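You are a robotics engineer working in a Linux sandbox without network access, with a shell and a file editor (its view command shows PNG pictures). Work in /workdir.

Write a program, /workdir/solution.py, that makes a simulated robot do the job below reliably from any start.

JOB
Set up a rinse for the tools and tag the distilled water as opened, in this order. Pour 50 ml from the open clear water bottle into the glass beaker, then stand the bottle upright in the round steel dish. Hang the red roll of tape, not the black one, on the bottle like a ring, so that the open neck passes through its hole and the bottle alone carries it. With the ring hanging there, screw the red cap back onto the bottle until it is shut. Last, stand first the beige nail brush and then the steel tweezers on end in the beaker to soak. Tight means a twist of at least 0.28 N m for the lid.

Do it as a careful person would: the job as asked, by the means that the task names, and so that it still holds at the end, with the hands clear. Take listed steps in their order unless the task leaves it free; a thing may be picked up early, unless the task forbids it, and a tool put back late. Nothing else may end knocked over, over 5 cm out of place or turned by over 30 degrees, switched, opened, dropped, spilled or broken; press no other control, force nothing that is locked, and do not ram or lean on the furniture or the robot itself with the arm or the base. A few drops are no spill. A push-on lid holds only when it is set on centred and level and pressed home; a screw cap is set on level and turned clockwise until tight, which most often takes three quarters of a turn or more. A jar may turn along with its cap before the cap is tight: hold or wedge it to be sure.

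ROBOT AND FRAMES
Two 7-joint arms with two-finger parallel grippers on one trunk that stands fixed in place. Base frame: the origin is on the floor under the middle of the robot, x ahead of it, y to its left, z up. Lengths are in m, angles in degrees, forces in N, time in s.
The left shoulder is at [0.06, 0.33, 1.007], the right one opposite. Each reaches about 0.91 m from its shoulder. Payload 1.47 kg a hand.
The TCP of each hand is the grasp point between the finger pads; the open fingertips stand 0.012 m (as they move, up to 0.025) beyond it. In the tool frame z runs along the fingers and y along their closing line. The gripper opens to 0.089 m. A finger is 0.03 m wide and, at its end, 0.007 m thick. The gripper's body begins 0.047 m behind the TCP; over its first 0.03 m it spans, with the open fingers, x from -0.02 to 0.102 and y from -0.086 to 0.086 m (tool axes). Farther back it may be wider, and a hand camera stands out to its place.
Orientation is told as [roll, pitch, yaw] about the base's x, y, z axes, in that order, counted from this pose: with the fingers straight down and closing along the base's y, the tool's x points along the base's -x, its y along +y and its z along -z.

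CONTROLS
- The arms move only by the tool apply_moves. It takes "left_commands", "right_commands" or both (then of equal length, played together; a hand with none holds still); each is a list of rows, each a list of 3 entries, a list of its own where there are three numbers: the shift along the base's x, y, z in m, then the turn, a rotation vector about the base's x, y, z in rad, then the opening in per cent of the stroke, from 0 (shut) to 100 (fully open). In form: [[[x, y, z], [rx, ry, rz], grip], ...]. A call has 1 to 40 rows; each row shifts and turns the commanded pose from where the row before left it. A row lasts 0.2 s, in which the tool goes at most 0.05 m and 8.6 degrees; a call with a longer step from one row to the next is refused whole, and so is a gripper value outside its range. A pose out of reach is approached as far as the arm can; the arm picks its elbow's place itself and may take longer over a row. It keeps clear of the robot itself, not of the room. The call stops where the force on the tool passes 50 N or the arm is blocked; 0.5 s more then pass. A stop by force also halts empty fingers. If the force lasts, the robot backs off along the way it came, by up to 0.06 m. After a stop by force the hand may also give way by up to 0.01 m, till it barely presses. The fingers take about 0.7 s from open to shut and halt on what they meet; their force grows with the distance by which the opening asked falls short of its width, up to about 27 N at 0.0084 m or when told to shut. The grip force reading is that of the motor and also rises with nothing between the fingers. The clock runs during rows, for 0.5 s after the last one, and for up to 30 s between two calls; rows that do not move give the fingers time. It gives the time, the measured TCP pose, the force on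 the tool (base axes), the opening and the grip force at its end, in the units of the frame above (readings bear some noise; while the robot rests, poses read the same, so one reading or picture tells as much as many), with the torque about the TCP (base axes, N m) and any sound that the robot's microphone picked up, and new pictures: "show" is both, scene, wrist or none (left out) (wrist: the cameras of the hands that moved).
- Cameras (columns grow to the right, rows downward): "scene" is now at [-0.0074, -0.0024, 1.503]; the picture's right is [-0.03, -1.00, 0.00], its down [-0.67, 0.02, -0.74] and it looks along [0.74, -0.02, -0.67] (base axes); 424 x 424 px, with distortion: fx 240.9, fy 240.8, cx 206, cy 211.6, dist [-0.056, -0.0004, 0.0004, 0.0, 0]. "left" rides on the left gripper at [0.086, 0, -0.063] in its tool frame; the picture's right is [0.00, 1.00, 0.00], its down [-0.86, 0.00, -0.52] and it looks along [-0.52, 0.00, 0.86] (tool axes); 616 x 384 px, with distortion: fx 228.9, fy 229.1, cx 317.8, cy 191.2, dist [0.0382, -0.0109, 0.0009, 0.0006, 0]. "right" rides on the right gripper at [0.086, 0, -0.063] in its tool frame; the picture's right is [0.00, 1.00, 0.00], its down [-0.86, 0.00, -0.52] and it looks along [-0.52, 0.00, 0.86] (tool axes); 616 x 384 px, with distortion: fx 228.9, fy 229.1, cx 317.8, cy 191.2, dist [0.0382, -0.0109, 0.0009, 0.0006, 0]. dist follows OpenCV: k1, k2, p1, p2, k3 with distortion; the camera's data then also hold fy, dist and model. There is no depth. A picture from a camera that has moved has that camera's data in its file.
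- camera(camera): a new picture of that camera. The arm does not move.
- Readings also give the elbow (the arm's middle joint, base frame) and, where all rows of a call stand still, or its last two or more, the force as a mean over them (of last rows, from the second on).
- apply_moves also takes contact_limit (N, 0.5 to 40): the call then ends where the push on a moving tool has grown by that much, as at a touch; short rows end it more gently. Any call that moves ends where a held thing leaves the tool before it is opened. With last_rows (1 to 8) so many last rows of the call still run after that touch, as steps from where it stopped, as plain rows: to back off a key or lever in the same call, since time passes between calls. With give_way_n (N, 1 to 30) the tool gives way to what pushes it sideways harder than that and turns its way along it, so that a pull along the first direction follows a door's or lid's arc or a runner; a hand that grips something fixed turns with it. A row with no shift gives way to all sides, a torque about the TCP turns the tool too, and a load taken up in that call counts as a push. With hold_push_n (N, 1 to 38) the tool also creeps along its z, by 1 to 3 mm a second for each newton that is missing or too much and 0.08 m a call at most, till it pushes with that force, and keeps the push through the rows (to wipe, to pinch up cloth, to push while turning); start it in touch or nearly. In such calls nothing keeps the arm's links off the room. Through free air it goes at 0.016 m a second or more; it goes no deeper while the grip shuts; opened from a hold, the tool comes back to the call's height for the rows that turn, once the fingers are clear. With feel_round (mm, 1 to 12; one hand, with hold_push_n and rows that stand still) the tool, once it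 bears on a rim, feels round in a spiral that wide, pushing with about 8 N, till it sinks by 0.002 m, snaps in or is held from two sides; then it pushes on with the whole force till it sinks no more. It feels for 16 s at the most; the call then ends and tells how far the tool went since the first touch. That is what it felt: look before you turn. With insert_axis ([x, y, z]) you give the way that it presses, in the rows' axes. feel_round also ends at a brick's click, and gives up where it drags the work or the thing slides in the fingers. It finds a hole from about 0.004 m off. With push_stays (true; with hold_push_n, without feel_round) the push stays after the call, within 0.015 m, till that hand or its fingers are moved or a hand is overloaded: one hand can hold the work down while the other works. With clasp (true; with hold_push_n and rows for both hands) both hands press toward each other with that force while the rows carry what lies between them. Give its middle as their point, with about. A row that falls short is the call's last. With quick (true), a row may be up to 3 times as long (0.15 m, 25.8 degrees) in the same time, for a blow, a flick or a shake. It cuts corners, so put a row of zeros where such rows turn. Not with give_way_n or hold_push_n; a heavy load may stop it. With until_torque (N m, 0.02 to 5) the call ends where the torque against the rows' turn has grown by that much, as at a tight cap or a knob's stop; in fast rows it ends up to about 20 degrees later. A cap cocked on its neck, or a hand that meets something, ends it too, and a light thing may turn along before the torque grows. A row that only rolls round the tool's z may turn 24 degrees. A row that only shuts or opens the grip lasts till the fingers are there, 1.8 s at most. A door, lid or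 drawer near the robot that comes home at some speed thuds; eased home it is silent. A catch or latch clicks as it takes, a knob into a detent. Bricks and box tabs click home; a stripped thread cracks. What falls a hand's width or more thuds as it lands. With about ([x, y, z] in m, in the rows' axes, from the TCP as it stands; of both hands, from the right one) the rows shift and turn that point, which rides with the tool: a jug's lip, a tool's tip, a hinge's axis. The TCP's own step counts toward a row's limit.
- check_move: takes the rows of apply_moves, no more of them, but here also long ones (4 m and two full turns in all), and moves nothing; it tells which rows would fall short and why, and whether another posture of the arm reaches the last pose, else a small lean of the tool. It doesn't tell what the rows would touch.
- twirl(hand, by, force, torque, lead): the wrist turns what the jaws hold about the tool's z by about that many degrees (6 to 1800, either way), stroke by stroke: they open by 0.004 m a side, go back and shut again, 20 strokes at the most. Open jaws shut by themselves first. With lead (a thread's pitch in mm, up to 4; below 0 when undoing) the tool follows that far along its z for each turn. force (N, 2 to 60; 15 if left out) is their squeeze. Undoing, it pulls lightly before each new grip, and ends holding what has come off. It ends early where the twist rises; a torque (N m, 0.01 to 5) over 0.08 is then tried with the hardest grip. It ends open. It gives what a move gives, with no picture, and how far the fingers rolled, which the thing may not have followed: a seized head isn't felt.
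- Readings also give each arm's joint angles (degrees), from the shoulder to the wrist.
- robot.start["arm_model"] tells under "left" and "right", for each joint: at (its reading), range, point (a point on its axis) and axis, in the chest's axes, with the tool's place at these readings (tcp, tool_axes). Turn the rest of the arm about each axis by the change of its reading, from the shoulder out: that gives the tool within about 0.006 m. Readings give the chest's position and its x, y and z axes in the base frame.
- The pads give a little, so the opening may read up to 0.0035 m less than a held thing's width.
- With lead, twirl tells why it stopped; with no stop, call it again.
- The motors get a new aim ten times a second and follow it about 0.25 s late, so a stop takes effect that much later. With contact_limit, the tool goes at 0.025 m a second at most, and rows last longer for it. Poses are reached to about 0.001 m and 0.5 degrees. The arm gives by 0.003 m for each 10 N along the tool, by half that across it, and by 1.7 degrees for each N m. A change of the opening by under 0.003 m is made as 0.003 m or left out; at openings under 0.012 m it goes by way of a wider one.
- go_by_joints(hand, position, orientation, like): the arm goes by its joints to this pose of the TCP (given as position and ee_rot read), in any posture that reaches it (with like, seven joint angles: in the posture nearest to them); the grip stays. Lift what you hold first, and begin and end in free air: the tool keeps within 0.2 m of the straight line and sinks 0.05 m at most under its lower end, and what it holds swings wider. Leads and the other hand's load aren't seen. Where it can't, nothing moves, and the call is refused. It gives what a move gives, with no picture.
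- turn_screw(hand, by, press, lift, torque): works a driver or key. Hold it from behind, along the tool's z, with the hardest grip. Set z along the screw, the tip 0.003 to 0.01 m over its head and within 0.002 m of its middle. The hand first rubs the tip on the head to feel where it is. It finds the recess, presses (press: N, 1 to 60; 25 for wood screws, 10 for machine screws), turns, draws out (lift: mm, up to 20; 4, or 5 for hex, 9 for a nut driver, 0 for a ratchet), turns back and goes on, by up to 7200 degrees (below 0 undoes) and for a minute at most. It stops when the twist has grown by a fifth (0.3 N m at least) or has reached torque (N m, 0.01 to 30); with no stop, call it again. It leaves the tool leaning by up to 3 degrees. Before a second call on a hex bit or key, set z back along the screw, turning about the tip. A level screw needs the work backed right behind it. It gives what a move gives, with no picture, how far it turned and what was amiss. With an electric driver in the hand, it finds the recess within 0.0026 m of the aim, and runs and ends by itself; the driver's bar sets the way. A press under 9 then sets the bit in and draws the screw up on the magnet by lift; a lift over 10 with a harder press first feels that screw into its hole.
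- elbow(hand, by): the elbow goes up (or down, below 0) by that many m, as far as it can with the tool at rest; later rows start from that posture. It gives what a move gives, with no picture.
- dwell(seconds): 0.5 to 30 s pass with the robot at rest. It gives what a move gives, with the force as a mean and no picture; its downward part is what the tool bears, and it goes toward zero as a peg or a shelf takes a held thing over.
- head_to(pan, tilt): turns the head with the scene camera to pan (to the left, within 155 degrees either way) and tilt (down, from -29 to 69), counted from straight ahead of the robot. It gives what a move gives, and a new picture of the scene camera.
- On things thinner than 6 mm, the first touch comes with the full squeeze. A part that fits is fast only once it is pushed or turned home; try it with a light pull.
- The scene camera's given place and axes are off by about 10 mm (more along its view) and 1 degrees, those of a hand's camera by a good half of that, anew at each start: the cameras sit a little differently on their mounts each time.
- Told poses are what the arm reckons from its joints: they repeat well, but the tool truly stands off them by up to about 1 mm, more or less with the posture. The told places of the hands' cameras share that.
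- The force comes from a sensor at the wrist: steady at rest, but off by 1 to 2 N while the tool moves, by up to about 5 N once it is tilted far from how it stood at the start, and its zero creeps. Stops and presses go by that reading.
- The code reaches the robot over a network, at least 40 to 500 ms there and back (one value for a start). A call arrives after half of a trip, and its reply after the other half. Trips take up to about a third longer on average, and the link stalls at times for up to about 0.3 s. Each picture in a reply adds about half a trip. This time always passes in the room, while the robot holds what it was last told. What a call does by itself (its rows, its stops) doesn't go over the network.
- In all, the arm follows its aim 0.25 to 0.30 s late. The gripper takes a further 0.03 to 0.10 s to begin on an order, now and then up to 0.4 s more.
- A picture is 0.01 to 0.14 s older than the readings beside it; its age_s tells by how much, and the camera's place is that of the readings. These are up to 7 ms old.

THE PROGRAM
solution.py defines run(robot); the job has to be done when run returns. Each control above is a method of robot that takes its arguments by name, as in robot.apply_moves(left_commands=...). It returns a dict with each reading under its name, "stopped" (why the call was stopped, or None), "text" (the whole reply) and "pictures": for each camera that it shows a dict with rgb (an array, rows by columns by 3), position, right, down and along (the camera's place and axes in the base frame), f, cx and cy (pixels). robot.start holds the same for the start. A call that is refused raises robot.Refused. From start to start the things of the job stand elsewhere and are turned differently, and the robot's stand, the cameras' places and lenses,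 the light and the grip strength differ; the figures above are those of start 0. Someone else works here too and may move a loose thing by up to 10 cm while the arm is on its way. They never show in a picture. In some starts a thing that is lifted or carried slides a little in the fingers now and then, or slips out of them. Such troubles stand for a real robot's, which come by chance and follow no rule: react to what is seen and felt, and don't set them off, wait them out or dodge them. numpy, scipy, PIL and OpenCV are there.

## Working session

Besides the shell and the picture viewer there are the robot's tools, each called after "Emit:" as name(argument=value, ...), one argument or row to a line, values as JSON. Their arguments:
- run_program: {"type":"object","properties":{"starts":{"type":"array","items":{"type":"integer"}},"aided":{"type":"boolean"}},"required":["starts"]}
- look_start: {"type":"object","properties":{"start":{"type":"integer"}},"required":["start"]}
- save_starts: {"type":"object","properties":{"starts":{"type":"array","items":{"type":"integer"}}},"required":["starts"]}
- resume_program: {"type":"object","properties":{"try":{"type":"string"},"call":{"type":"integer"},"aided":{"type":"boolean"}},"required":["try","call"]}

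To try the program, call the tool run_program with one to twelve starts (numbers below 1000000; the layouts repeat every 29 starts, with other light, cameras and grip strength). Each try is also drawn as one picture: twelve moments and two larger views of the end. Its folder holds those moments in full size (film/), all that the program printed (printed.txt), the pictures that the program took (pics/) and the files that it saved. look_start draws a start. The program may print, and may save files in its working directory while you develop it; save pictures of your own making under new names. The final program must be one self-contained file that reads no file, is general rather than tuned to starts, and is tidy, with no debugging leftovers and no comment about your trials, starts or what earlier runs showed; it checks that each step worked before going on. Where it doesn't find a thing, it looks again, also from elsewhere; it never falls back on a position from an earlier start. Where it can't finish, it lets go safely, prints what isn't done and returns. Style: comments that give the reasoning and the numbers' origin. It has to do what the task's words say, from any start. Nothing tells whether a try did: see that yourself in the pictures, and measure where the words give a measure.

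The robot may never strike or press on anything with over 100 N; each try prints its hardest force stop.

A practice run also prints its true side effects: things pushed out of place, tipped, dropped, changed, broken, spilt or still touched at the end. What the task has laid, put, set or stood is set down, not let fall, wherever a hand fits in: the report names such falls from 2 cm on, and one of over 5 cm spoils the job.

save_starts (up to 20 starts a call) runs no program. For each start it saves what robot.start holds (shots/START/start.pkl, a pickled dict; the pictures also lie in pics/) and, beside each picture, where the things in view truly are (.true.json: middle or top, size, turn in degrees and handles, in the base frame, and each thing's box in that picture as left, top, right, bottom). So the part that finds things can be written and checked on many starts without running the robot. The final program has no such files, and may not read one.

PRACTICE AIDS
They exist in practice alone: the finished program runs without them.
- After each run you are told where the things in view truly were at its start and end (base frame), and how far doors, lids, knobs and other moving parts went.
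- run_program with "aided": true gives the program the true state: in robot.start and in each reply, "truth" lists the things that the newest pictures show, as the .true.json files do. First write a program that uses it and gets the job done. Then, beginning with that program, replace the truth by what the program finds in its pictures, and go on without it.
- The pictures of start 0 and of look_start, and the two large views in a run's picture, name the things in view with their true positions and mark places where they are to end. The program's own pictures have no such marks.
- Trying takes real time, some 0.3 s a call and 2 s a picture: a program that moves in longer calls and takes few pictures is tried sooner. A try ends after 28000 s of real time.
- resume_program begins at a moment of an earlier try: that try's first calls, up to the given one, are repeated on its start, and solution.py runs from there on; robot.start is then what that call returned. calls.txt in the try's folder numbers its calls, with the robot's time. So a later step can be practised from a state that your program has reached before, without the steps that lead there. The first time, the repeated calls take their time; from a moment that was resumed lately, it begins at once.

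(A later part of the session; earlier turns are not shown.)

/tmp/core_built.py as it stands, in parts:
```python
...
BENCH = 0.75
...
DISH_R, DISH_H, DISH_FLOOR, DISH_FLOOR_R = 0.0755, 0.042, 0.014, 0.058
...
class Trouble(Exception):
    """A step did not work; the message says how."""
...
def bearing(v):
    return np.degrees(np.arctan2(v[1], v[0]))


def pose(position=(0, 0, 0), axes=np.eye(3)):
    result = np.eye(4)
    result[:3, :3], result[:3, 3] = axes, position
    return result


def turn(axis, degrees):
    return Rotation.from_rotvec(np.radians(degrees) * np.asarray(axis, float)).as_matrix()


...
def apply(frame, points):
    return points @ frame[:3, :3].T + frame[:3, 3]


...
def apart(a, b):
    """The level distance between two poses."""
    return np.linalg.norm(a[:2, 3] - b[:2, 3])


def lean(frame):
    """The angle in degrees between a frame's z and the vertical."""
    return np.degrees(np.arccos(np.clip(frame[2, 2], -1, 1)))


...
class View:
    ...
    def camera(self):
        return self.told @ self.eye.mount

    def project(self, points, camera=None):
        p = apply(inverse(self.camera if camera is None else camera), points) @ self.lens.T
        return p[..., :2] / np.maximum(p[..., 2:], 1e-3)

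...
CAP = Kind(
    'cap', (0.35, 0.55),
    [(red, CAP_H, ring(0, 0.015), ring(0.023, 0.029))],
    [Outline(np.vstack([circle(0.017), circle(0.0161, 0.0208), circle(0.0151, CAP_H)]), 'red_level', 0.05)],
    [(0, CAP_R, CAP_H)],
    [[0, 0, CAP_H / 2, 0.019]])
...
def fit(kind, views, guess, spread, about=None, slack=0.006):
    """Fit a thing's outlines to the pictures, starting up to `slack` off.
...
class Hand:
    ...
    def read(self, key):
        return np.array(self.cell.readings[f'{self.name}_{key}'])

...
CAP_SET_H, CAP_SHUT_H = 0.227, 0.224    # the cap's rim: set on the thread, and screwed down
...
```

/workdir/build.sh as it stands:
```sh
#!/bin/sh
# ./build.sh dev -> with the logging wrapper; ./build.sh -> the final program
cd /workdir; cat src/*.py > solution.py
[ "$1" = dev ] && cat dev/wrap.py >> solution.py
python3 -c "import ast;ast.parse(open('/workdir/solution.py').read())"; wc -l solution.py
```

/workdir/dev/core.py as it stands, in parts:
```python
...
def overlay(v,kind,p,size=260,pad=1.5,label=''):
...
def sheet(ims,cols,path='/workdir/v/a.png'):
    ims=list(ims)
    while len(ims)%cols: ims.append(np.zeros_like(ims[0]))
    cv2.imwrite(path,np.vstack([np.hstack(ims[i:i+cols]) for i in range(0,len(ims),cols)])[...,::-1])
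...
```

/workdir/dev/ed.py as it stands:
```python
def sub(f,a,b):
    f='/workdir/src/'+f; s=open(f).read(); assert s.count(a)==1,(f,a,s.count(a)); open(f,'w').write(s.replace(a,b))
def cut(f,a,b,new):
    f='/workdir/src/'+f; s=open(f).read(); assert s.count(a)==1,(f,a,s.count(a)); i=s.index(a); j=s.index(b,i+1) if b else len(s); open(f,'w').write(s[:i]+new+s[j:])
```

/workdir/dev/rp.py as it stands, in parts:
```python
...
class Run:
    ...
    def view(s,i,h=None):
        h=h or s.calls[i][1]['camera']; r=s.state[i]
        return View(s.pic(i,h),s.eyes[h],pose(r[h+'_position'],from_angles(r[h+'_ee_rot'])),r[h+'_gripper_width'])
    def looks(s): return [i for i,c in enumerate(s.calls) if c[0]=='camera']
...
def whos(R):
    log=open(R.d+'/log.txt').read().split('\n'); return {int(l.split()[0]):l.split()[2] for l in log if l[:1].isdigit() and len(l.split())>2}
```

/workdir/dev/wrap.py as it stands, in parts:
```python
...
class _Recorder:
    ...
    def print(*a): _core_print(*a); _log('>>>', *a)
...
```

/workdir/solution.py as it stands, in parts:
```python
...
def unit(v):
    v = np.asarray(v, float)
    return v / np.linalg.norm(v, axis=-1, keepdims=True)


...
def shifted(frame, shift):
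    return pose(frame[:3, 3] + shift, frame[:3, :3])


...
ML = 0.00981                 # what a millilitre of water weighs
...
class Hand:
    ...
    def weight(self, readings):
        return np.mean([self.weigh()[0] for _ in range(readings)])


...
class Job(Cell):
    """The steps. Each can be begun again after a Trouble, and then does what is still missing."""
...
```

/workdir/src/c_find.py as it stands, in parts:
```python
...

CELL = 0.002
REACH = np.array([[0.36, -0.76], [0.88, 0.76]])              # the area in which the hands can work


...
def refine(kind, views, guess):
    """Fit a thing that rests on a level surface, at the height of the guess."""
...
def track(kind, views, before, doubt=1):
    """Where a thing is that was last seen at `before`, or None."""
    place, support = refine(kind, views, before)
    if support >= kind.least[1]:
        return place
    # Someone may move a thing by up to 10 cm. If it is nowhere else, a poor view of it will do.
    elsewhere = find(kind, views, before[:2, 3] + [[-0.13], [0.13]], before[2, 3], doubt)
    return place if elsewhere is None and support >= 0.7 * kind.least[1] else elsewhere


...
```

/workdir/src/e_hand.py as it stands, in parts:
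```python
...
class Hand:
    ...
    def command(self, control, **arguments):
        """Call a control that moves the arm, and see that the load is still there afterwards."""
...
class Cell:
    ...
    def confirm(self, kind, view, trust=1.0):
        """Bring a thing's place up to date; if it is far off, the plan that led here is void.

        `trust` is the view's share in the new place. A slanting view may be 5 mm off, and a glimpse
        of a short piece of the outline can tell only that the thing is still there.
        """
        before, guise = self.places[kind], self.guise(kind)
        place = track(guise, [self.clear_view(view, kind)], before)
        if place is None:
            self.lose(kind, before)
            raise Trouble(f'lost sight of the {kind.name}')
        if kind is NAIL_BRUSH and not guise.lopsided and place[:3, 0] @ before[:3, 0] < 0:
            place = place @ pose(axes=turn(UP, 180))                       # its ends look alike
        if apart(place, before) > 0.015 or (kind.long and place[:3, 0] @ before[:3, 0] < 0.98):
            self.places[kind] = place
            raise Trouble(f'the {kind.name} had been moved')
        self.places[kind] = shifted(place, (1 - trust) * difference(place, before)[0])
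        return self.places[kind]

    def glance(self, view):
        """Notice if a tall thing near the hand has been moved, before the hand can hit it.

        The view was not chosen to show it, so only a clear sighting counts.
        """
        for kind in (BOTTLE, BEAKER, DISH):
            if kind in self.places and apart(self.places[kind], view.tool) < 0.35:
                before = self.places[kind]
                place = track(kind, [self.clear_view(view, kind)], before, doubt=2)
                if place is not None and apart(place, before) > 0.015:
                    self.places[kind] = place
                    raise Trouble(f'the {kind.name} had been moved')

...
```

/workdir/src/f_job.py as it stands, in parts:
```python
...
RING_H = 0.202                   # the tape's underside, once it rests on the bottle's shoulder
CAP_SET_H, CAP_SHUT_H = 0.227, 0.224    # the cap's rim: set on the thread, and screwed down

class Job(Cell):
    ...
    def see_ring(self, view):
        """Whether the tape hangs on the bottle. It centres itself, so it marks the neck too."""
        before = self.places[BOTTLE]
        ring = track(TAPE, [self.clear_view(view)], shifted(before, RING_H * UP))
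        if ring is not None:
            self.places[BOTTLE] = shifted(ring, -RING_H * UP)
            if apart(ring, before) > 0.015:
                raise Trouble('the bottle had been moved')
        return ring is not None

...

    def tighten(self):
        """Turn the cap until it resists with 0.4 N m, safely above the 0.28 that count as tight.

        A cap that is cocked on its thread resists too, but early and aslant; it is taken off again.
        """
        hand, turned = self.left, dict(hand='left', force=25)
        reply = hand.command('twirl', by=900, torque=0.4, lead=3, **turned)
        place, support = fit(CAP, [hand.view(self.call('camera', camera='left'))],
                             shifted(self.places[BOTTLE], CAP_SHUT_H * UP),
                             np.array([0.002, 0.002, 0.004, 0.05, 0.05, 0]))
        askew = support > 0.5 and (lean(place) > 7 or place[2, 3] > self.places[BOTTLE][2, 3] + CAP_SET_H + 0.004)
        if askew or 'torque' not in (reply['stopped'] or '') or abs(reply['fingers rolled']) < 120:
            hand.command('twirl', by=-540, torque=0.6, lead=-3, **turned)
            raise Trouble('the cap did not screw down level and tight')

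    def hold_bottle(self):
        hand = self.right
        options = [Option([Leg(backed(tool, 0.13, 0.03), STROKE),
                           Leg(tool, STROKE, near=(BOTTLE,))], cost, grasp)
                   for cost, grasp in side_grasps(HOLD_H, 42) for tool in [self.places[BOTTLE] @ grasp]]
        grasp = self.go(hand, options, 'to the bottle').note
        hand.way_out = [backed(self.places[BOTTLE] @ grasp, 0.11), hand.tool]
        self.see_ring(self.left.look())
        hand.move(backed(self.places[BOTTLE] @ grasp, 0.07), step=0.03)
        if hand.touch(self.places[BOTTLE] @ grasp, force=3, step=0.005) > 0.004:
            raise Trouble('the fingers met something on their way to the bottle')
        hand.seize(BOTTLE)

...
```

```bash
cd /workdir; for d in runs/01[4-9]_* runs/020_*; do [ -f $d/log.txt ] && grep -A2 'tighten l ' $d/log.txt | grep -E 'fit cap|rolled' | sed 's/.*rolled/rolled/; s/STOP.*: /STOP /' | cut -c1-110 | paste - - | sed "s|^|$(basename $d) |" | tr -s ' ' | cut -c1-220; done
```

```text
018_start220 rolled 261.0 strokes 4 STOP the twist at the wrist rose to the torque asked for	
018_start221 rolled 261.0 strokes 4 STOP the twist at the wrist rose to the torque asked for	
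018_start222 rolled 257.0 strokes 4 STOP the twist at the wrist rose to the torque asked for	
018_start223 rolled 256.0 strokes 4 STOP the twist at the wrist rose to the torque asked for	
018_start224 rolled 252.0 strokes 4 STOP the twist at the wrist rose to the torque asked for	
018_start225 rolled 262.0 strokes 4 STOP the twist at the wrist rose to the torque asked for	
018_start226 rolled 256.0 strokes 4 STOP the twist at the wrist rose to the torque asked for	
018_start227 rolled 263.0 strokes 4 STOP the twist at the wrist rose to the torque asked for	
019_start229 rolled 262.0 strokes 4 STOP the twist at the wrist rose to the torque asked for	
019_start230 rolled 257.0 strokes 4 STOP the twist at the wrist rose to the torque asked for	
019_start231 rolled 252.0 strokes 4 STOP the twist at the wrist rose to the torque asked for	
019_start244 rolled 250.0 strokes 4 STOP the twist at the wrist rose to the torque asked for	
019_start245 rolled 261.0 strokes 4 STOP the twist at the wrist rose to the torque asked for	
019_start246 rolled 262.0 strokes 4 STOP the twist at the wrist rose to the torque asked for	
019_start247 rolled 253.0 strokes 4 STOP the twist at the wrist rose to the torque asked for	
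020_start248 rolled 261.0 strokes 4 STOP the twist at the wrist rose to the torque asked for	 fit cap 0.91 at (667.3,221.4,1002.0) lean 6.3 d(2.1,0.6,3.1)
020_start249 rolled 261.0 strokes 4 STOP the twist at the wrist rose to the torque asked for	 fit cap 0.92 at (673.2,219.6,1003.0) lean 4.8 d(0.2,2.9,4.0)
020_start250 rolled 253.0 strokes 4 STOP the twist at the wrist rose to the torque asked for	 fit cap 0.92 at (578.9,290.2,1002.8) lean 7.1 d(1.1,2.2,3.9)
020_start250 rolled -320.0 strokes 3 STOP it has come off its thread and is still held	rolled 247.0 strokes 4 STOP the twist at the wrist rose to the torque asked for
020_start250 fit cap 0.92 at (579.3,292.0,1002.6) lean 7.1 d(1.4,3.1,3.6)	rolled -300.0 strokes 3 STOP it has come off its thread and is still held
020_start250 rolled 252.0 strokes 4 STOP the twist at the wrist rose to the torque asked for	 fit cap 0.92 at (577.0,291.3,1002.4) lean 5.6 d(3.5,1.0,3.5)
020_start251 rolled 255.0 strokes 4 STOP the twist at the wrist rose to the torque asked for	 fit cap 0.93 at (604.5,278.6,1002.9) lean 5.4 d(-1.4,3.2,4.0)
020_start252 rolled 262.0 strokes 4 STOP the twist at the wrist rose to the torque asked for	 fit cap 0.82 at (604.5,302.4,1002.6) lean 5.3 d(1.9,1.0,3.6)
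020_start253 rolled 261.0 strokes 4 STOP the twist at the wrist rose to the torque asked for	 fit cap 0.76 at (585.6,285.7,1000.9) lean 1.0 d(1.8,-2.4,1.9)
020_start254 rolled 261.0 strokes 4 STOP the twist at the wrist rose to the torque asked for	 fit cap 0.92 at (619.9,177.2,1002.0) lean 4.4 d(1.9,0.1,3.0)
020_start257 rolled 260.0 strokes 4 STOP the twist at the wrist rose to the torque asked for	 fit cap 0.93 at (619.5,363.3,1002.5) lean 6.3 d(1.1,0.9,3.6)
```

```bash
cd /workdir; f(){ sed -n $2p runs/$1/log.txt | grep -v 'can_reach $' | sed 's/ q\[.*\]//' | cut -c1-200 | awk '/fit beaker/{c++; if(c>1 && c<13) next} !/fit beaker/{c=0} {print}'; }; f 020_start250 225,365
```

```text
      fit red tape 1.00 at (575.3,285.1,1024.6) lean 0.3 d(0.0,-0.6,0.1)
      fit red tape 1.00 at (575.3,285.0,1024.7) lean 0.5 d(0.0,-0.7,0.2)
101 145.4 persist/hang_tape/lower_on_neck/move l (574.9,287.4,1036.3) x^90.0 w60.4 F[-0.2,0.1,-0.4]
102 151.0 persist/hang_tape/lower_on_neck/touch l (575.1,287.1,991.7) x^90.0 w60.4 F[-0.2,0.0,0.7] STOP stopped in row 25 (left hand): the force on the tool changed by as much as was asked; the comman
103 152.2 persist/hang_tape/deliver/release/move l (575.2,287.1,991.7) x^90.0 w88.4 F[0.0,0.2,0.3]
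104 154.4 persist/hang_tape/deliver/back_out/move l (573.7,337.6,1071.1) x^89.4 w88.4 F[0.1,0.2,0.0]
105 0.0 persist/hang_tape/verify/look left
      fit red tape 0.91 at (576.0,287.4,975.5) lean 0.0 d(0.5,1.4,0.0)
107 158.6 persist/screw_cap/take/reach_for/close_in/go/move l (571.2,120.0,913.9) x^90.2 w59.7 F[0.2,0.5,0.4]
108 0.0 persist/screw_cap/take/reach_for/close_in/look left
      fit cap 0.97 at (571.2,121.1,761.0) lean 0.0 d(-0.2,1.0,0.0)
      fit bottle 0.00 at (576.0,287.4,885.5) lean 0.0 d(0.0,0.0,0.0)
      cand bottle [0.0, 0.0, 0.0]
      fit beaker 0.00 at (720.5,-98.5,845.0) lean 0.0 d(0.0,0.0,0.0)
      cand beaker [0.13, 0.12, 0.09]
      fit dish 0.91 at (575.2,288.4,770.0) lean 0.0 d(0.8,-0.9,0.0)
109 160.6 persist/screw_cap/take/reach_for/close_in/move l (571.1,120.8,817.2) x^90.2 w59.7 F[-0.1,-0.1,0.5]
110 0.0 persist/screw_cap/take/reach_for/close_in/look left
      fit cap 0.98 at (571.0,121.0,761.0) lean 0.0 d(-0.3,-0.0,0.0)
      fit bottle 0.00 at (576.0,287.4,885.5) lean 0.0 d(0.0,0.0,0.0)
      cand bottle [0.0, 0.0, 0.0]
      fit beaker 0.00 at (720.5,-98.5,845.0) lean 0.0 d(0.0,0.0,0.0)
      cand beaker [0.09, 0.04, 0.0]
      fit dish 1.00 at (574.4,288.6,770.0) lean 0.0 d(0.0,-0.7,-0.0)
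111 163.1 persist/screw_cap/take/reach_for/close_in/touch l (571.5,120.7,783.8) x^89.8 w59.7 F[0.0,0.3,0.1]
112 164.3 persist/screw_cap/take/lift/seize/move l (571.5,121.0,783.7) x^89.8 w34.0 F[-0.2,0.2,0.3]
113 165.8 persist/screw_cap/take/lift/back_out/move l (572.1,122.0,839.1) x^89.8 w34.0 F[-0.1,0.1,0.3]
114 0.0 persist/screw_cap/take/lift/look left
      fit cap 0.95 at (571.6,122.0,816.4) lean 0.0 d(0.0,-0.0,-0.0)
      fit cap 1.00 at (572.2,121.5,816.2) lean 0.0 d(0.6,-0.6,-0.2)
      fit cap 1.00 at (572.2,121.8,815.9) lean 1.9 d(0.8,0.0,-0.5)
116 176.1 persist/screw_cap/bring_to_neck/go/move l (540.3,251.7,1081.2) x^89.8 w34.0 F[-0.1,-0.1,0.0]
117 0.0 persist/screw_cap/look left
      fit cap 0.93 at (540.4,252.2,1058.3) lean 0.1 d(-0.0,0.0,0.0)
      fit cap 1.00 at (540.7,254.2,1059.7) lean 0.1 d(0.4,2.0,1.4)
      fit cap 1.00 at (540.7,254.1,1059.6) lean 0.8 d(0.2,1.8,1.3)
      fit red tape 0.92 at (574.2,287.4,975.5) lean 0.0 d(-1.8,-0.0,0.0)
119 181.3 persist/screw_cap/hold_bottle/go/move r (552.4,157.5,903.9) x^0.0 w88.4 F[1.3,0.0,0.8]
120 0.0 persist/screw_cap/hold_bottle/look left
      fit cap 1.00 at (540.7,254.1,1059.6) lean 0.0 d(-0.0,0.0,0.0)
      fit cap 1.00 at (540.8,254.3,1059.8) lean 0.0 d(0.1,0.2,0.2)
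      fit cap 1.00 at (540.8,254.2,1059.7) lean 0.7 d(-0.0,0.0,0.1)
      fit red tape 0.92 at (574.2,287.4,975.5) lean 0.0 d(-0.0,0.0,0.0)
121 183.0 persist/screw_cap/hold_bottle/move r (561.6,219.6,873.4) x^0.0 w88.4 F[1.2,-0.2,0.5]
122 186.7 persist/screw_cap/hold_bottle/touch r (574.1,285.7,873.7) x^0.0 w88.4 F[1.4,-0.1,0.5]
123 189.2 persist/screw_cap/hold_bottle/seize/move r (574.5,286.4,874.2) x^0.0 w68.6 F[1.5,-0.2,0.6]
124 0.0 persist/screw_cap/look left
      fit cap 1.00 at (540.8,254.4,1059.8) lean 0.0 d(-0.0,-0.0,0.0)
      fit cap 1.00 at (540.7,254.2,1059.7) lean 0.0 d(-0.1,-0.1,-0.1)
      fit cap 1.00 at (540.6,254.2,1059.6) lean 1.0 d(-0.3,-0.3,-0.3)
      fit red tape 1.00 at (576.5,287.7,975.5) lean 0.0 d(2.3,0.2,0.0)
125 190.9 persist/screw_cap/lower_on_neck/move l (576.1,284.7,1048.2) x^89.8 w34.0 F[0.2,0.2,-0.1]
126 0.0 persist/screw_cap/lower_on_neck/look left
      fit cap 0.96 at (576.5,287.2,1026.8) lean 0.0 d(0.0,0.0,-0.0)
      fit cap 0.96 at (576.7,287.3,1026.7) lean 0.0 d(0.3,0.0,-0.1)
      fit cap 0.96 at (576.7,287.2,1026.5) lean 0.8 d(0.1,-0.1,-0.3)
127 191.9 persist/screw_cap/lower_on_neck/move l (575.6,285.5,1043.7) x^89.8 w34.0 F[0.1,-0.2,0.0]
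128 193.3 persist/screw_cap/lower_on_neck/touch l (576.0,284.8,1040.6) x^89.8 w34.0 F[-0.2,0.3,0.1] STOP stopped in row 4 (left hand): the force on the tool changed by as much as was asked; the comman
129 201.2 persist/screw_cap l (573.9,287.2,1025.2) x^90.2 w34.0 F[0.1,-0.4,0.5] STOP stopped in row 2 (left hand): it sank and bears again, or is held from two sides; the commanded pose is now the mea
130 227.6 persist/screw_cap/tighten l (573.9,287.6,1022.3) x^90.4 w51.2 F[0.4,-0.1,0.0] rolled 253.0 strokes 4 STOP the twist at the wrist rose to the torque asked for
131 0.0 persist/screw_cap/tighten left
      fit cap 0.92 at (578.9,290.2,1002.8) lean 7.1 d(1.1,2.2,3.9)
132 251.2 persist/screw_cap/tighten l (574.5,288.3,1031.0) x^90.5 w34.3 F[0.0,0.0,-0.1] rolled -320.0 strokes 3 STOP it has come off its thread and is still held
>>> screw the cap on: the cap did not screw down level and tight
133 256.6 persist/recover/back_out/move l (576.9,283.8,1079.6) x^89.7 w34.3 F[-0.2,0.2,0.3]
134 257.7 persist/recover/release/move r (574.4,286.8,874.4) x^0.0 w88.4 F[1.4,-0.1,0.2]
135 260.1 persist/recover/back_out/move r (551.9,157.9,903.9) x^0.2 w88.4 F[1.1,0.2,0.2]
137 261.9 persist/screw_cap/bring_to_neck/go/move l (551.6,241.5,1079.5) x^89.6 w34.3 F[0.2,0.5,0.4]
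138 0.0 persist/screw_cap/look left
      fit cap 1.00 at (551.6,244.2,1058.0) lean 0.2 d(-0.0,0.0,-0.0)
      fit cap 1.00 at (551.0,243.1,1056.5) lean 0.2 d(-0.7,-1.1,-1.4)
      fit cap 1.00 at (551.0,243.3,1056.7) lean 1.3 d(-0.5,-0.8,-1.2)
      fit red tape 0.91 at (575.8,287.4,975.5) lean 0.0 d(-0.7,-0.2,0.0)
140 263.2 persist/screw_cap/hold_bottle/go/move r (552.7,158.8,903.9) x^0.1 w88.4 F[1.2,0.3,0.1]
141 0.0 persist/screw_cap/hold_bottle/look left
      fit cap 1.00 at (551.1,243.1,1056.5) lean 0.2 d(0.0,0.0,-0.0)
      fit cap 1.00 at (551.1,243.3,1056.5) lean 0.2 d(0.1,0.2,0.0)
      fit cap 1.00 at (551.2,243.5,1056.7) lean 1.3 d(0.2,0.5,0.2)
      fit red tape 0.90 at (575.8,287.4,975.5) lean 0.0 d(0.0,-0.0,0.0)
142 264.9 persist/screw_cap/hold_bottle/move r (564.4,219.2,874.3) x^0.0 w88.4 F[1.2,0.3,0.9]
143 268.5 persist/screw_cap/hold_bottle/touch r (575.2,287.5,874.2) x^0.0 w88.4 F[1.4,0.3,0.4]
144 270.3 persist/screw_cap/hold_bottle/seize/move r (575.0,287.4,874.1) x^0.0 w68.6 F[1.4,-0.2,0.4]
145 0.0 persist/screw_cap/look left
      fit cap 1.00 at (551.1,243.3,1056.5) lean 0.2 d(-0.0,0.0,0.0)
      fit cap 1.00 at (551.0,243.3,1056.4) lean 0.2 d(-0.1,-0.1,-0.1)
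      fit cap 1.00 at (551.1,243.4,1056.6) lean 1.2 d(0.0,0.2,0.1)
      fit red tape 1.00 at (576.8,288.2,975.5) lean 0.0 d(1.0,0.8,0.0)
146 272.0 persist/screw_cap/lower_on_neck/move l (577.7,286.9,1049.7) x^89.7 w34.3 F[-0.2,0.3,0.2]
147 0.0 persist/screw_cap/lower_on_neck/look left
      fit cap 0.91 at (576.9,288.7,1026.7) lean 0.1 d(0.0,-0.0,0.0)
      fit cap 0.91 at (577.3,288.9,1027.2) lean 0.1 d(0.3,0.2,0.6)
      fit cap 0.91 at (577.3,289.0,1027.3) lean 0.8 d(0.4,0.4,0.7)
148 273.0 persist/screw_cap/lower_on_neck/move l (577.1,285.6,1044.8) x^90.1 w34.3 F[0.0,0.6,0.0]
149 274.6 persist/screw_cap/lower_on_neck/touch l (577.4,285.8,1041.2) x^90.2 w34.3 F[-0.3,0.3,0.8] STOP stopped in row 5 (left hand): the force on the tool changed by as much as was asked; the comman
150 282.0 persist/screw_cap l (576.4,288.7,1026.2) x^91.2 w34.3 F[-0.2,-0.1,0.6] STOP stopped in row 2 (left hand): it sank and bears again, or is held from two sides; the commanded pose is now the me
151 309.0 persist/screw_cap/tighten l (576.3,287.9,1023.6) x^91.2 w51.5 F[0.1,0.2,-0.1] rolled 247.0 strokes 4 STOP the twist at the wrist rose to the torque asked for
152 0.0 persist/screw_cap/tighten left
      fit cap 0.92 at (579.3,292.0,1002.6) lean 7.1 d(1.4,3.1,3.6)
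153 333.0 persist/screw_cap/tighten l (576.4,289.3,1032.7) x^90.1 w34.3 F[0.0,0.2,-0.1] rolled -300.0 strokes 3 STOP it has come off its thread and is still held
>>> screw the cap on: the cap did not screw down level and tight
154 337.6 persist/recover/back_out/move l (578.7,287.4,1080.6) x^89.8 w34.3 F[0.0,0.1,-0.1]
155 338.6 persist/recover/release/move r (575.2,287.6,874.3) x^0.7 w88.4 F[1.5,0.0,0.1]
156 341.1 persist/recover/back_out/move r (552.1,158.6,903.9) x^0.0 w88.4 F[1.4,0.4,0.3]
158 343.1 persist/screw_cap/bring_to_neck/go/move l (540.5,250.6,1080.1) x^89.8 w34.3 F[0.1,0.2,0.0]
159 0.0 persist/screw_cap/look left
      fit cap 1.00 at (540.7,252.5,1057.6) lean 0.3 d(0.0,0.0,-0.0)
      fit cap 1.00 at (540.7,252.8,1056.8) lean 0.3 d(0.1,0.3,-0.8)
      fit cap 1.00 at (540.7,252.8,1056.8) lean 0.3 d(0.1,0.3,-0.8)
      fit red tape 0.92 at (573.3,288.8,975.5) lean 0.0 d(-3.4,0.5,0.0)
161 344.4 persist/screw_cap/hold_bottle/go/move r (550.9,160.8,904.6) x^0.0 w88.4 F[1.3,0.2,0.0]
162 0.0 persist/screw_cap/hold_bottle/look left
      fit cap 1.00 at (541.2,253.1,1056.9) lean 0.3 d(-0.0,0.0,-0.0)
      fit cap 1.00 at (541.0,253.0,1056.7) lean 0.3 d(-0.2,-0.1,-0.3)
      fit cap 1.00 at (541.0,253.0,1056.7) lean 0.4 d(-0.2,-0.1,-0.3)
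      fit red tape 0.91 at (573.3,288.7,975.5) lean 0.0 d(-0.0,-0.1,0.0)
163 346.1 persist/screw_cap/hold_bottle/move r (561.2,219.4,873.6) x^0.0 w88.4 F[1.6,-0.1,0.4]
164 349.9 persist/screw_cap/hold_bottle/touch r (572.8,288.8,873.1) x^0.1 w88.4 F[1.6,0.1,0.4]
165 351.5 persist/screw_cap/hold_bottle/seize/move r (573.1,288.6,873.5) x^0.0 w68.6 F[1.5,0.0,0.7]
166 0.0 persist/screw_cap/look left
      fit cap 1.00 at (540.9,253.0,1056.7) lean 0.3 d(0.0,0.0,-0.0)
      fit cap 1.00 at (540.9,253.1,1056.6) lean 0.3 d(-0.0,0.1,-0.1)
      fit cap 1.00 at (540.8,253.1,1056.5) lean 0.5 d(-0.1,-0.0,-0.1)
      fit red tape 1.00 at (572.5,290.1,975.5) lean 0.0 d(-0.8,1.4,0.0)
167 353.2 persist/screw_cap/lower_on_neck/move l (572.7,287.9,1050.2) x^89.5 w34.3 F[0.0,0.2,0.0]
168 0.0 persist/screw_cap/lower_on_neck/look left
      fit cap 0.93 at (572.7,290.3,1026.6) lean 0.3 d(-0.0,-0.0,0.0)
      fit cap 0.96 at (573.0,290.3,1027.1) lean 0.3 d(0.3,-0.0,0.5)
      fit cap 0.96 at (573.0,290.3,1027.2) lean 1.0 d(0.4,0.1,0.6)
169 354.2 persist/screw_cap/lower_on_neck/move l (573.0,287.9,1045.3) x^89.8 w34.3 F[0.3,0.5,0.2]
170 357.4 persist/screw_cap/lower_on_neck/touch l (573.0,287.9,1027.3) x^89.9 w34.3 F[0.2,0.4,0.4] STOP stopped in row 13 (left hand): the force on the tool changed by as much as was asked; the comman
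171 383.9 persist/screw_cap/tighten l (573.0,288.7,1024.8) x^89.9 w51.5 F[0.4,0.5,0.1] rolled 252.0 strokes 4 STOP the twist at the wrist rose to the torque asked for
172 0.0 persist/screw_cap/tighten left
      fit cap 0.92 at (577.0,291.3,1002.4) lean 5.6 d(3.5,1.0,3.5)
173 385.1 persist/screw_cap/deliver/release/move l (573.0,288.8,1024.8) x^89.9 w59.7 F[0.6,0.1,0.2]
```

```bash
cd /workdir; export OMP_NUM_THREADS=1 OPENBLAS_NUM_THREADS=1; cat > dev/t81.py <<'E'
from rp import *
ims=[]
for run in ('020_start250','020_start248','020_start253','020_start257'):
    R=Run(run); W=whos(R)
    for i in R.looks():
        if W[i].endswith('tighten'):
            v=R.view(i); t=v.tool; g=pose([*t[:2,3],BENCH+DISH_FLOOR+CAP_SHUT_H])
            p,s=fit(CAP,[v],g,np.array([0.002, 0.002, 0.004, 0.05, 0.05, 0]))
            p2,s2=fit(CAP,[v],g,np.array([0.003, 0.003, 0.001, 0.0, 0.0, 0]))
            print(run,i,s,lean(p),(p[:3,3]-g[:3,3])*1000,s2,(p2[:3,3]-g[:3,3])*1000)
            ims+=[overlay(v,CAP,p,300,2.2,'free')]
            ims+=[overlay(v,CAP,p2,300,2.2,'level')]
sheet(ims,4)
E
cd dev; python3 t81.py
```

```text
020_start250 131 0.9189189189189189 6.921087405745375 [3.46 2.19 3.77] 0.7702702702702703 [3.18 1.97 3.05]
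020_start250 152 0.9189189189189189 6.668112724733562 [1.83 3.37 3.58] 0.8082191780821919 [1.64 3.22 2.97]
020_start250 172 0.9178082191780822 5.569571546440511 [3.04 2.41 3.48] 0.7777777777777777 [2.88 2.27 2.92]
020_start248 136 0.9069767441860467 6.345639549247967 [2.95 1.76 3.05] 0.8117647058823529 [3.12 1.82 2.76]
020_start253 139 0.75 0.9221580478707545 [0.56 0.04 1.94] 0.75 [ 0.34 -0.08  1.8 ]
020_start257 161 0.9277108433734941 6.5194354628523685 [1.79 1.3  3.57] 0.8313253012048193 [1.9  1.29 3.07]
```

View /workdir/v/a.png

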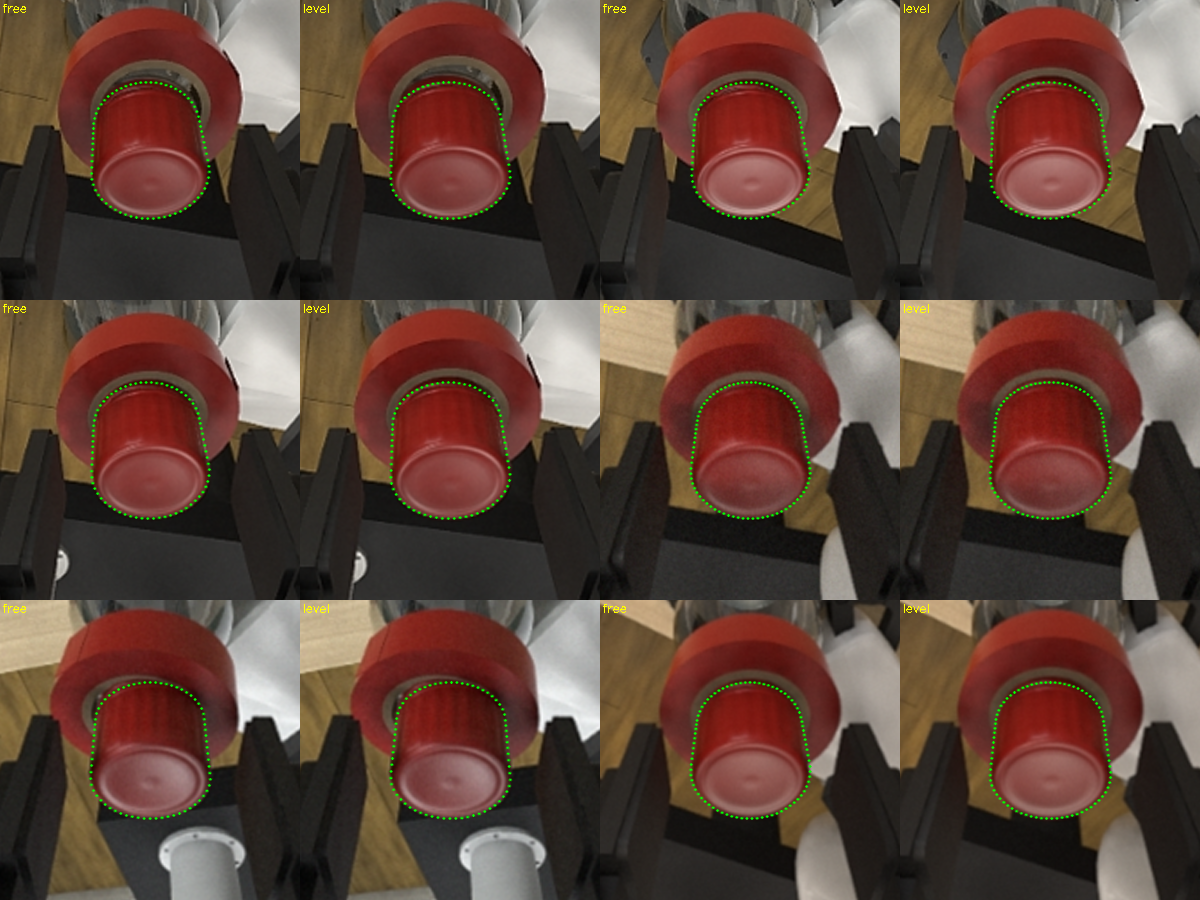

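```bash
cd /workdir; cat dev/t72.py; cat dev/e_level.py; grep -h LEVEL runs/020_*/printed.txt; grep poured runs/020_*/printed.txt
```

```text
from rp import *
ims=[]
for d in sys.argv[1:]:
    R=Run(d); W=whos(R)
    i=[i for i in R.looks() if '_stand2' in W.get(i,'') and 'stand_bottle' not in W[i]][-1]
    v=R.view(i); b=[R.place(j,BEAKER) for j in range(i,0,-1) if isinstance(R.calls[j][2],dict) and R.calls[j][2].get('truth') and R.truth(j,BEAKER)][0]
    e=bearing(v.camera[:3,3]-b[:3,3]); row=[]
    for base,zs,span in ((0,np.arange(30,-10,-.1),50),(180,np.arange(50,10,-.1),50)):
        a=np.radians(e+base+np.linspace(-span,span,220)); P=np.stack([np.cos(a)*.034+0*zs[:,None],np.sin(a)*.034+0*zs[:,None],zs[:,None]/1000+0*a],-1)
        im=cv2.remap(v.rgb,v.project(apply(b,P)).astype(np.float32),None,cv2.INTER_CUBIC).astype(float); im=np.clip((im-np.median(im,(0,1)))*3+128,0,255).astype(np.uint8)
        for z in range(-10,55,5):
            r=int((zs[0]-z)*10); cv2.line(im,(0,r),(12,r),(255,0,0)); cv2.putText(im,str(z),(14,r+4),0,.35,(255,0,0))
        row.append(im)
    ims.append(np.vstack(row))
sheet(ims,4)

# ---- experiment: picture the water's level from the side
_stand = Job.stand_bottle
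def _stand2(self):
    _stand(self)
    try:
        b, options = self.places[BEAKER][:3, 3], []
        for az in range(-30, 91, 15):
            axes = axes_from(heading(az) * np.cos(0.75) - UP * np.sin(0.75), -UP)
            eye = b - 0.17 * heading(az) + 0.065 * UP
            tool = pose(eye - axes @ [0.086, 0, -0.063], axes)
            axes = axes_from(heading(az) * np.cos(0.15) - UP * np.sin(0.15), UP)
            tool = pose(b - 0.1 * heading(az) + 0.065 * UP, axes)
            options.append(Option([Leg(tool, STROKE)]))
        self.go(self.right, options, 'level'); self.right.look(); print('LEVEL', b.round(4).tolist())
    except Trouble as t: print('level', t)
Job.stand_bottle = _stand2
LEVEL [0.6955, -0.255, 0.75]
LEVEL [0.6292, -0.129, 0.75]
LEVEL [0.5956, -0.2255, 0.75]
LEVEL [0.6232, -0.2034, 0.75]
LEVEL [0.5469, -0.2803, 0.75]
LEVEL [0.5384, -0.0797, 0.75]
runs/020_start248/printed.txt:poured 53 ml
runs/020_start249/printed.txt:poured 53 ml
runs/020_start250/printed.txt:poured 52 ml
runs/020_start251/printed.txt:poured 53 ml
runs/020_start252/printed.txt:poured 50 ml
runs/020_start253/printed.txt:poured 50 ml
runs/020_start254/printed.txt:poured 52 ml
runs/020_start257/printed.txt:poured 51 ml
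```

```bash
cd /workdir/dev; export OMP_NUM_THREADS=1 OPENBLAS_NUM_THREADS=1; cat > t82.py <<'E'
from rp import *
import re
ims=[]
for d in sys.argv[1:]:
    R=Run(d); W=whos(R)
    i=[i for i in R.looks() if '_stand2' in W.get(i,'') and 'stand_bottle' not in W[i]][-1]
    v=R.view(i); b=pose(eval(re.search(r'LEVEL (.*)',open(R.d+'/printed.txt').read()).group(1)))
    e=bearing(v.camera[:3,3]-b[:3,3]); row=[]
    for base,zs,span in ((0,np.arange(30,-10,-.1),50),(180,np.arange(50,10,-.1),50)):
        a=np.radians(e+base+np.linspace(-span,span,220)); P=np.stack([np.cos(a)*.034+0*zs[:,None],np.sin(a)*.034+0*zs[:,None],zs[:,None]/1000+0*a],-1)
        im=cv2.remap(v.rgb,v.project(apply(b,P)).astype(np.float32),None,cv2.INTER_CUBIC).astype(float); im=np.clip((im-np.median(im,(0,1)))*3+128,0,255).astype(np.uint8)
        for z in range(-10,55,5):
            r=int((zs[0]-z)*10); cv2.line(im,(0,r),(12,r),(255,0,0)); cv2.putText(im,str(z),(14,r+4),0,.35,(255,0,0))
        row.append(im)
    ims.append(row[0])
sheet(ims,6)
E
python3 t82.py 020_start248 020_start251 020_start252 020_start253 020_start254 020_start257
```

```text
(no output)
```

View /workdir/v/a.png

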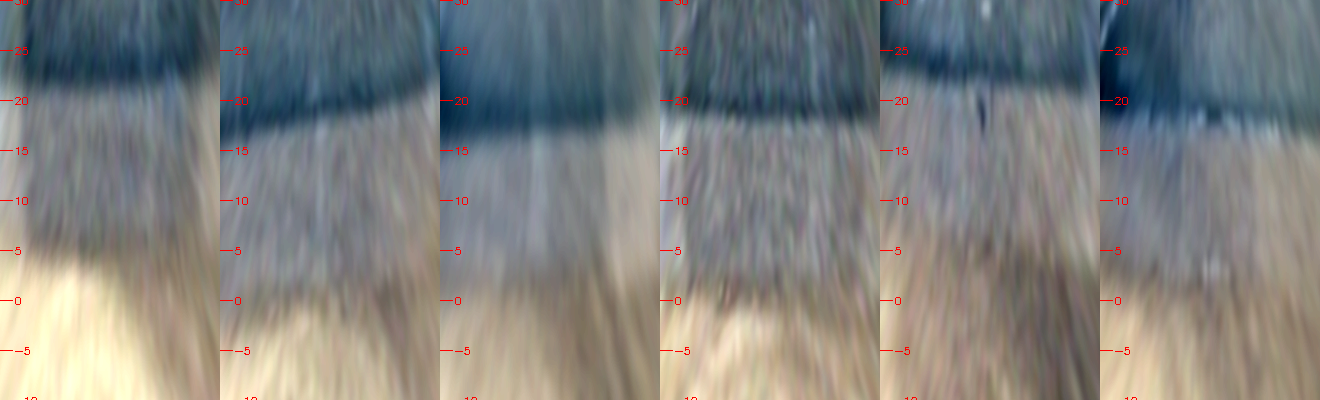

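```bash
cd /workdir/dev; cat t62.py; cat t60.py; cat ed.py
```

```text
exec(open('t31.py').read().split('for name,law')[0].replace("def confirm(s,*a)","def confirm(s,*a,**k)"))
laws=dict(lin=lambda h:h/4.8,pow=lambda h:(h/15)**.72*15/4.08,fast=lambda h:h/3,floor=lambda h:(h>2)*(h/5.5+1.1),stall=lambda h:(h>8)*(h/5.5))
for name in sys.argv[1:]:
    R=[]
    for n in range(200):
        s=Sim(laws[name]); s.readings={'t':0}; s.right=s; s.poured=0
        try: Job.let_run(s,0,89,92)
        except Trouble: print('T',end='')
        R.append((s.V,s.t,s.poured,s.on,s.k))
    R=np.array(R); print(f'{name} {R[:,0].mean():.1f}±{R[:,0].std():.1f} [{R[:,0].min():.0f},{R[:,0].max():.0f}] t{R[:,1].mean():.0f}',R[abs(R[:,0]-50)>6.5].round(1).tolist())
# pour traces: per stretch between moves, the tilt, then torque/force losses in ml
from rp import *
D=[os.path.dirname(f) for p in sys.argv[1:] for f in sorted(glob.glob('/workdir/runs/'+p+'/calls.pkl'))]
for d in D:
    calls=pickle.load(open(d+'/calls.pkl','rb')); log=open(d+'/log.txt').read().split('\n'); W={int(l.split()[0]):l.split()[2] for l in log if l[:1].isdigit() and len(l.split())>2}
    rows=[]; seg=0
    for i,w in W.items():
        if 'let_run' in w and calls[i][0]=='apply_moves': seg+=1
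        if 'let_run' in w and calls[i][0]=='dwell':
            r=calls[i][2]; R=from_angles(r['right_ee_rot']); z=R[:,2]
            rows.append((seg,r['t'],np.degrees(np.arccos(R[2,0])),(np.array(r['right_torque'])+np.cross(LEVER*z,r['right_ft_force']))@np.cross(UP,z)/LEVER,-r['right_mean force'][2]))
    s,t,ti,q,f=np.array(rows).T; q=(q[:12].mean()-q)/ML; f=(f[:12].mean()-f)/ML
    print(d[-3:],[l for l in log if 'poured' in l][0][4:],f'tq {q[-7:].mean():.0f} dt {t[1]-t[0]:.1f} rest {ti[0]:.1f}',end=' ')
    if os.environ.get('V'):
        print()
        for k in np.unique(s)[1:]: print(f'   {ti[s==k][0]:.1f} q',*q[s==k].round().astype(int),'| f',*f[s==k].round().astype(int))
    else: print(ti[np.r_[False,np.diff(s)>0]].round(1))
def sub(f,a,b):
    f='/workdir/src/'+f; s=open(f).read(); assert s.count(a)==1,(f,a,s.count(a)); open(f,'w').write(s.replace(a,b))
def cut(f,a,b,new):
    f='/workdir/src/'+f; s=open(f).read(); assert s.count(a)==1,(f,a,s.count(a)); i=s.index(a); j=s.index(b,i+1) if b else len(s); open(f,'w').write(s[:i]+new+s[j:])
```

```bash
cd /workdir/dev; export OMP_NUM_THREADS=1 OPENBLAS_NUM_THREADS=1; cp -r ../src /tmp/src_020; cat > /tmp/e1.py <<'E'
from ed import *
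cut('f_job.py','    def tighten(self):','    def hold_bottle','''    def tighten(self):
        """Turn the cap until it resists with 0.4 N m, safely above the 0.28 that count as tight.

        That takes about three quarters of a turn. A cap that is cocked on its thread resists much
        sooner, and is taken off again.
        """
        hand, turned = self.left, dict(hand='left', force=25)
        reply = hand.command('twirl', by=900, torque=0.4, lead=3, **turned)
        if 'torque' not in (reply['stopped'] or '') or abs(reply['fingers rolled']) < 180:
            hand.command('twirl', by=-540, torque=0.6, lead=-3, **turned)
            raise Trouble('the cap did not screw down tight')

''')
sub('f_job.py','''CAP_SET_H, CAP_SHUT_H = 0.227, 0.224    # the cap's rim: set on the thread, and screwed down''','''CAP_SET_H = 0.227                # the cap's rim, once it is set on the thread''')
sub('c_find.py','''    place, support = refine(kind, views, before)
    if support >= kind.least[1]:
        return place
''','''    place, support = refine(kind, views, before)
    if apart(place, before) > MOVED:             # an outline alone may have slid along the line of sight
        support = 0
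    if support >= kind.least[1]:
        return place
''')
sub('c_find.py','''CELL = 0.002
''','''CELL = 0.002
MOVED = 0.015                                                # three times what a slanting view may be off
''')
sub('e_hand.py','if apart(place, before) > 0.015 or (kind.long','if apart(place, before) > MOVED or (kind.long')
sub('e_hand.py','if place is not None and apart(place, before) > 0.015:','if place is not None and apart(place, before) > MOVED:')
sub('f_job.py','if apart(ring, before) > 0.015:','if apart(ring, before) > MOVED:')
E
PYTHONPATH=. python3 /tmp/e1.py; cat t31.py | head -40; time python3 t62.py lin pow fast
```

```text
# closed-loop pour against several flow laws
from core import *
rng=np.random.default_rng(1)
class Sim:
    def __init__(s,law): s.law=law; s.on=92+rng.normal()*.5+(rng.random()<.1)*rng.normal()*1.2; s.V=0; s.tilt=89; s.q=[]; s.t=0; s.net=rng.uniform(.05,.6); s.fz=0; s.k=27.3*np.exp(rng.normal()*.08); s.peak=0; s.moves=0
    def tick(s,dt):
        for _ in range(int(dt/.05+.5)):
            s.t+=.05
            while s.q and s.q[0][0]<=s.t: s.tilt=s.q.pop(0)[1]
            h=max(s.k*(s.tilt-s.on)-s.V,0); r=s.law(h); s.V+=r*.05; s.peak=max(s.peak,r)
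    def move(s,tilt,degrees): s.tick(s.net/2+.05); s.aim=tilt+rng.normal()*.2; s.q.append((s.t+.45,s.aim)); s.tick(.4+.5); s.readings['t']=s.t; s.tick(s.net/2); s.fz+=rng.normal()*15; s.moves+=1
    def weigh(s):
        s.tick(s.net/2+.05+.25); f=s.V+s.fz+rng.normal()*1.2; s.tick(.25); q=s.V+rng.normal()*4; s.readings['t']=s.t; s.tick(s.net/2); return -np.array([q,f])*ML
    def weight(s,n): return np.mean([s.weigh()[0] for _ in range(n)])
    def look(s): pass
    def confirm(s,*a): pass
    def spout(s,a,t): return t
    thing=property(lambda s:pose(axes=turn(X,s.aim)))
for name,law in (('linear',lambda h:h/3.65),('weir',lambda h:h**1.5/17),('fast',lambda h:h/2),('slow',lambda h:h/6),('floor',lambda h:(h>2)*(h/4+.7))):
    R=[]
    for n in range(40):
        s=Sim(law); s.readings={'t':0}; s.right=s; s.poured=0
        Job.let_run(s,0,89,92); R.append((s.V,s.poured,s.t,s.peak,s.moves))
    R=np.array(R); print(name,'mean',R.mean(0),'sd',R.std(0),'range',R[:,0].min().round(),R[:,0].max().round())
lin 50.3±2.0 [45,57] t38 [[56.5, 34.9, 54.9, 91.9, 30.9]]
pow 49.9±2.0 [45,56] t37 []
fast 49.8±2.1 [43,56] t38 [[42.6, 23.7, 47.4, 91.5, 25.3]]
real	0m52.173s
user	0m50.293s
sys	0m1.864s
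```

```bash
cd /workdir; cat > dev/e_weigh.py <<'E'

# ---- experiment: weigh the pour precisely
_let_run = Job.let_run
def _let_run2(self, azimuth, rest, onset):
    a = self.right.weight(50)
    _let_run(self, azimuth, rest, onset)
    print('WEIGHED', round((a - self.right.weight(50)) / ML, 1))
Job.let_run = _let_run2
E
cat > dev/e_dish.py <<'E'

# ---- experiment: a smaller reach, so that the dish is drawn near
_target = {}
def _within(self, dish):
    out = unit((dish[:3, 3] - self.left.arm.points[0]) * [1, 1, 0] + [0, 0.25, 0])
    return _target.setdefault('t', shifted(dish, -0.04 * out))
Job.within_reach = _within
E
./build.sh dev; cat dev/e_weigh.py dev/e_dish.py >> solution.py
```

```text
2267 solution.py
```

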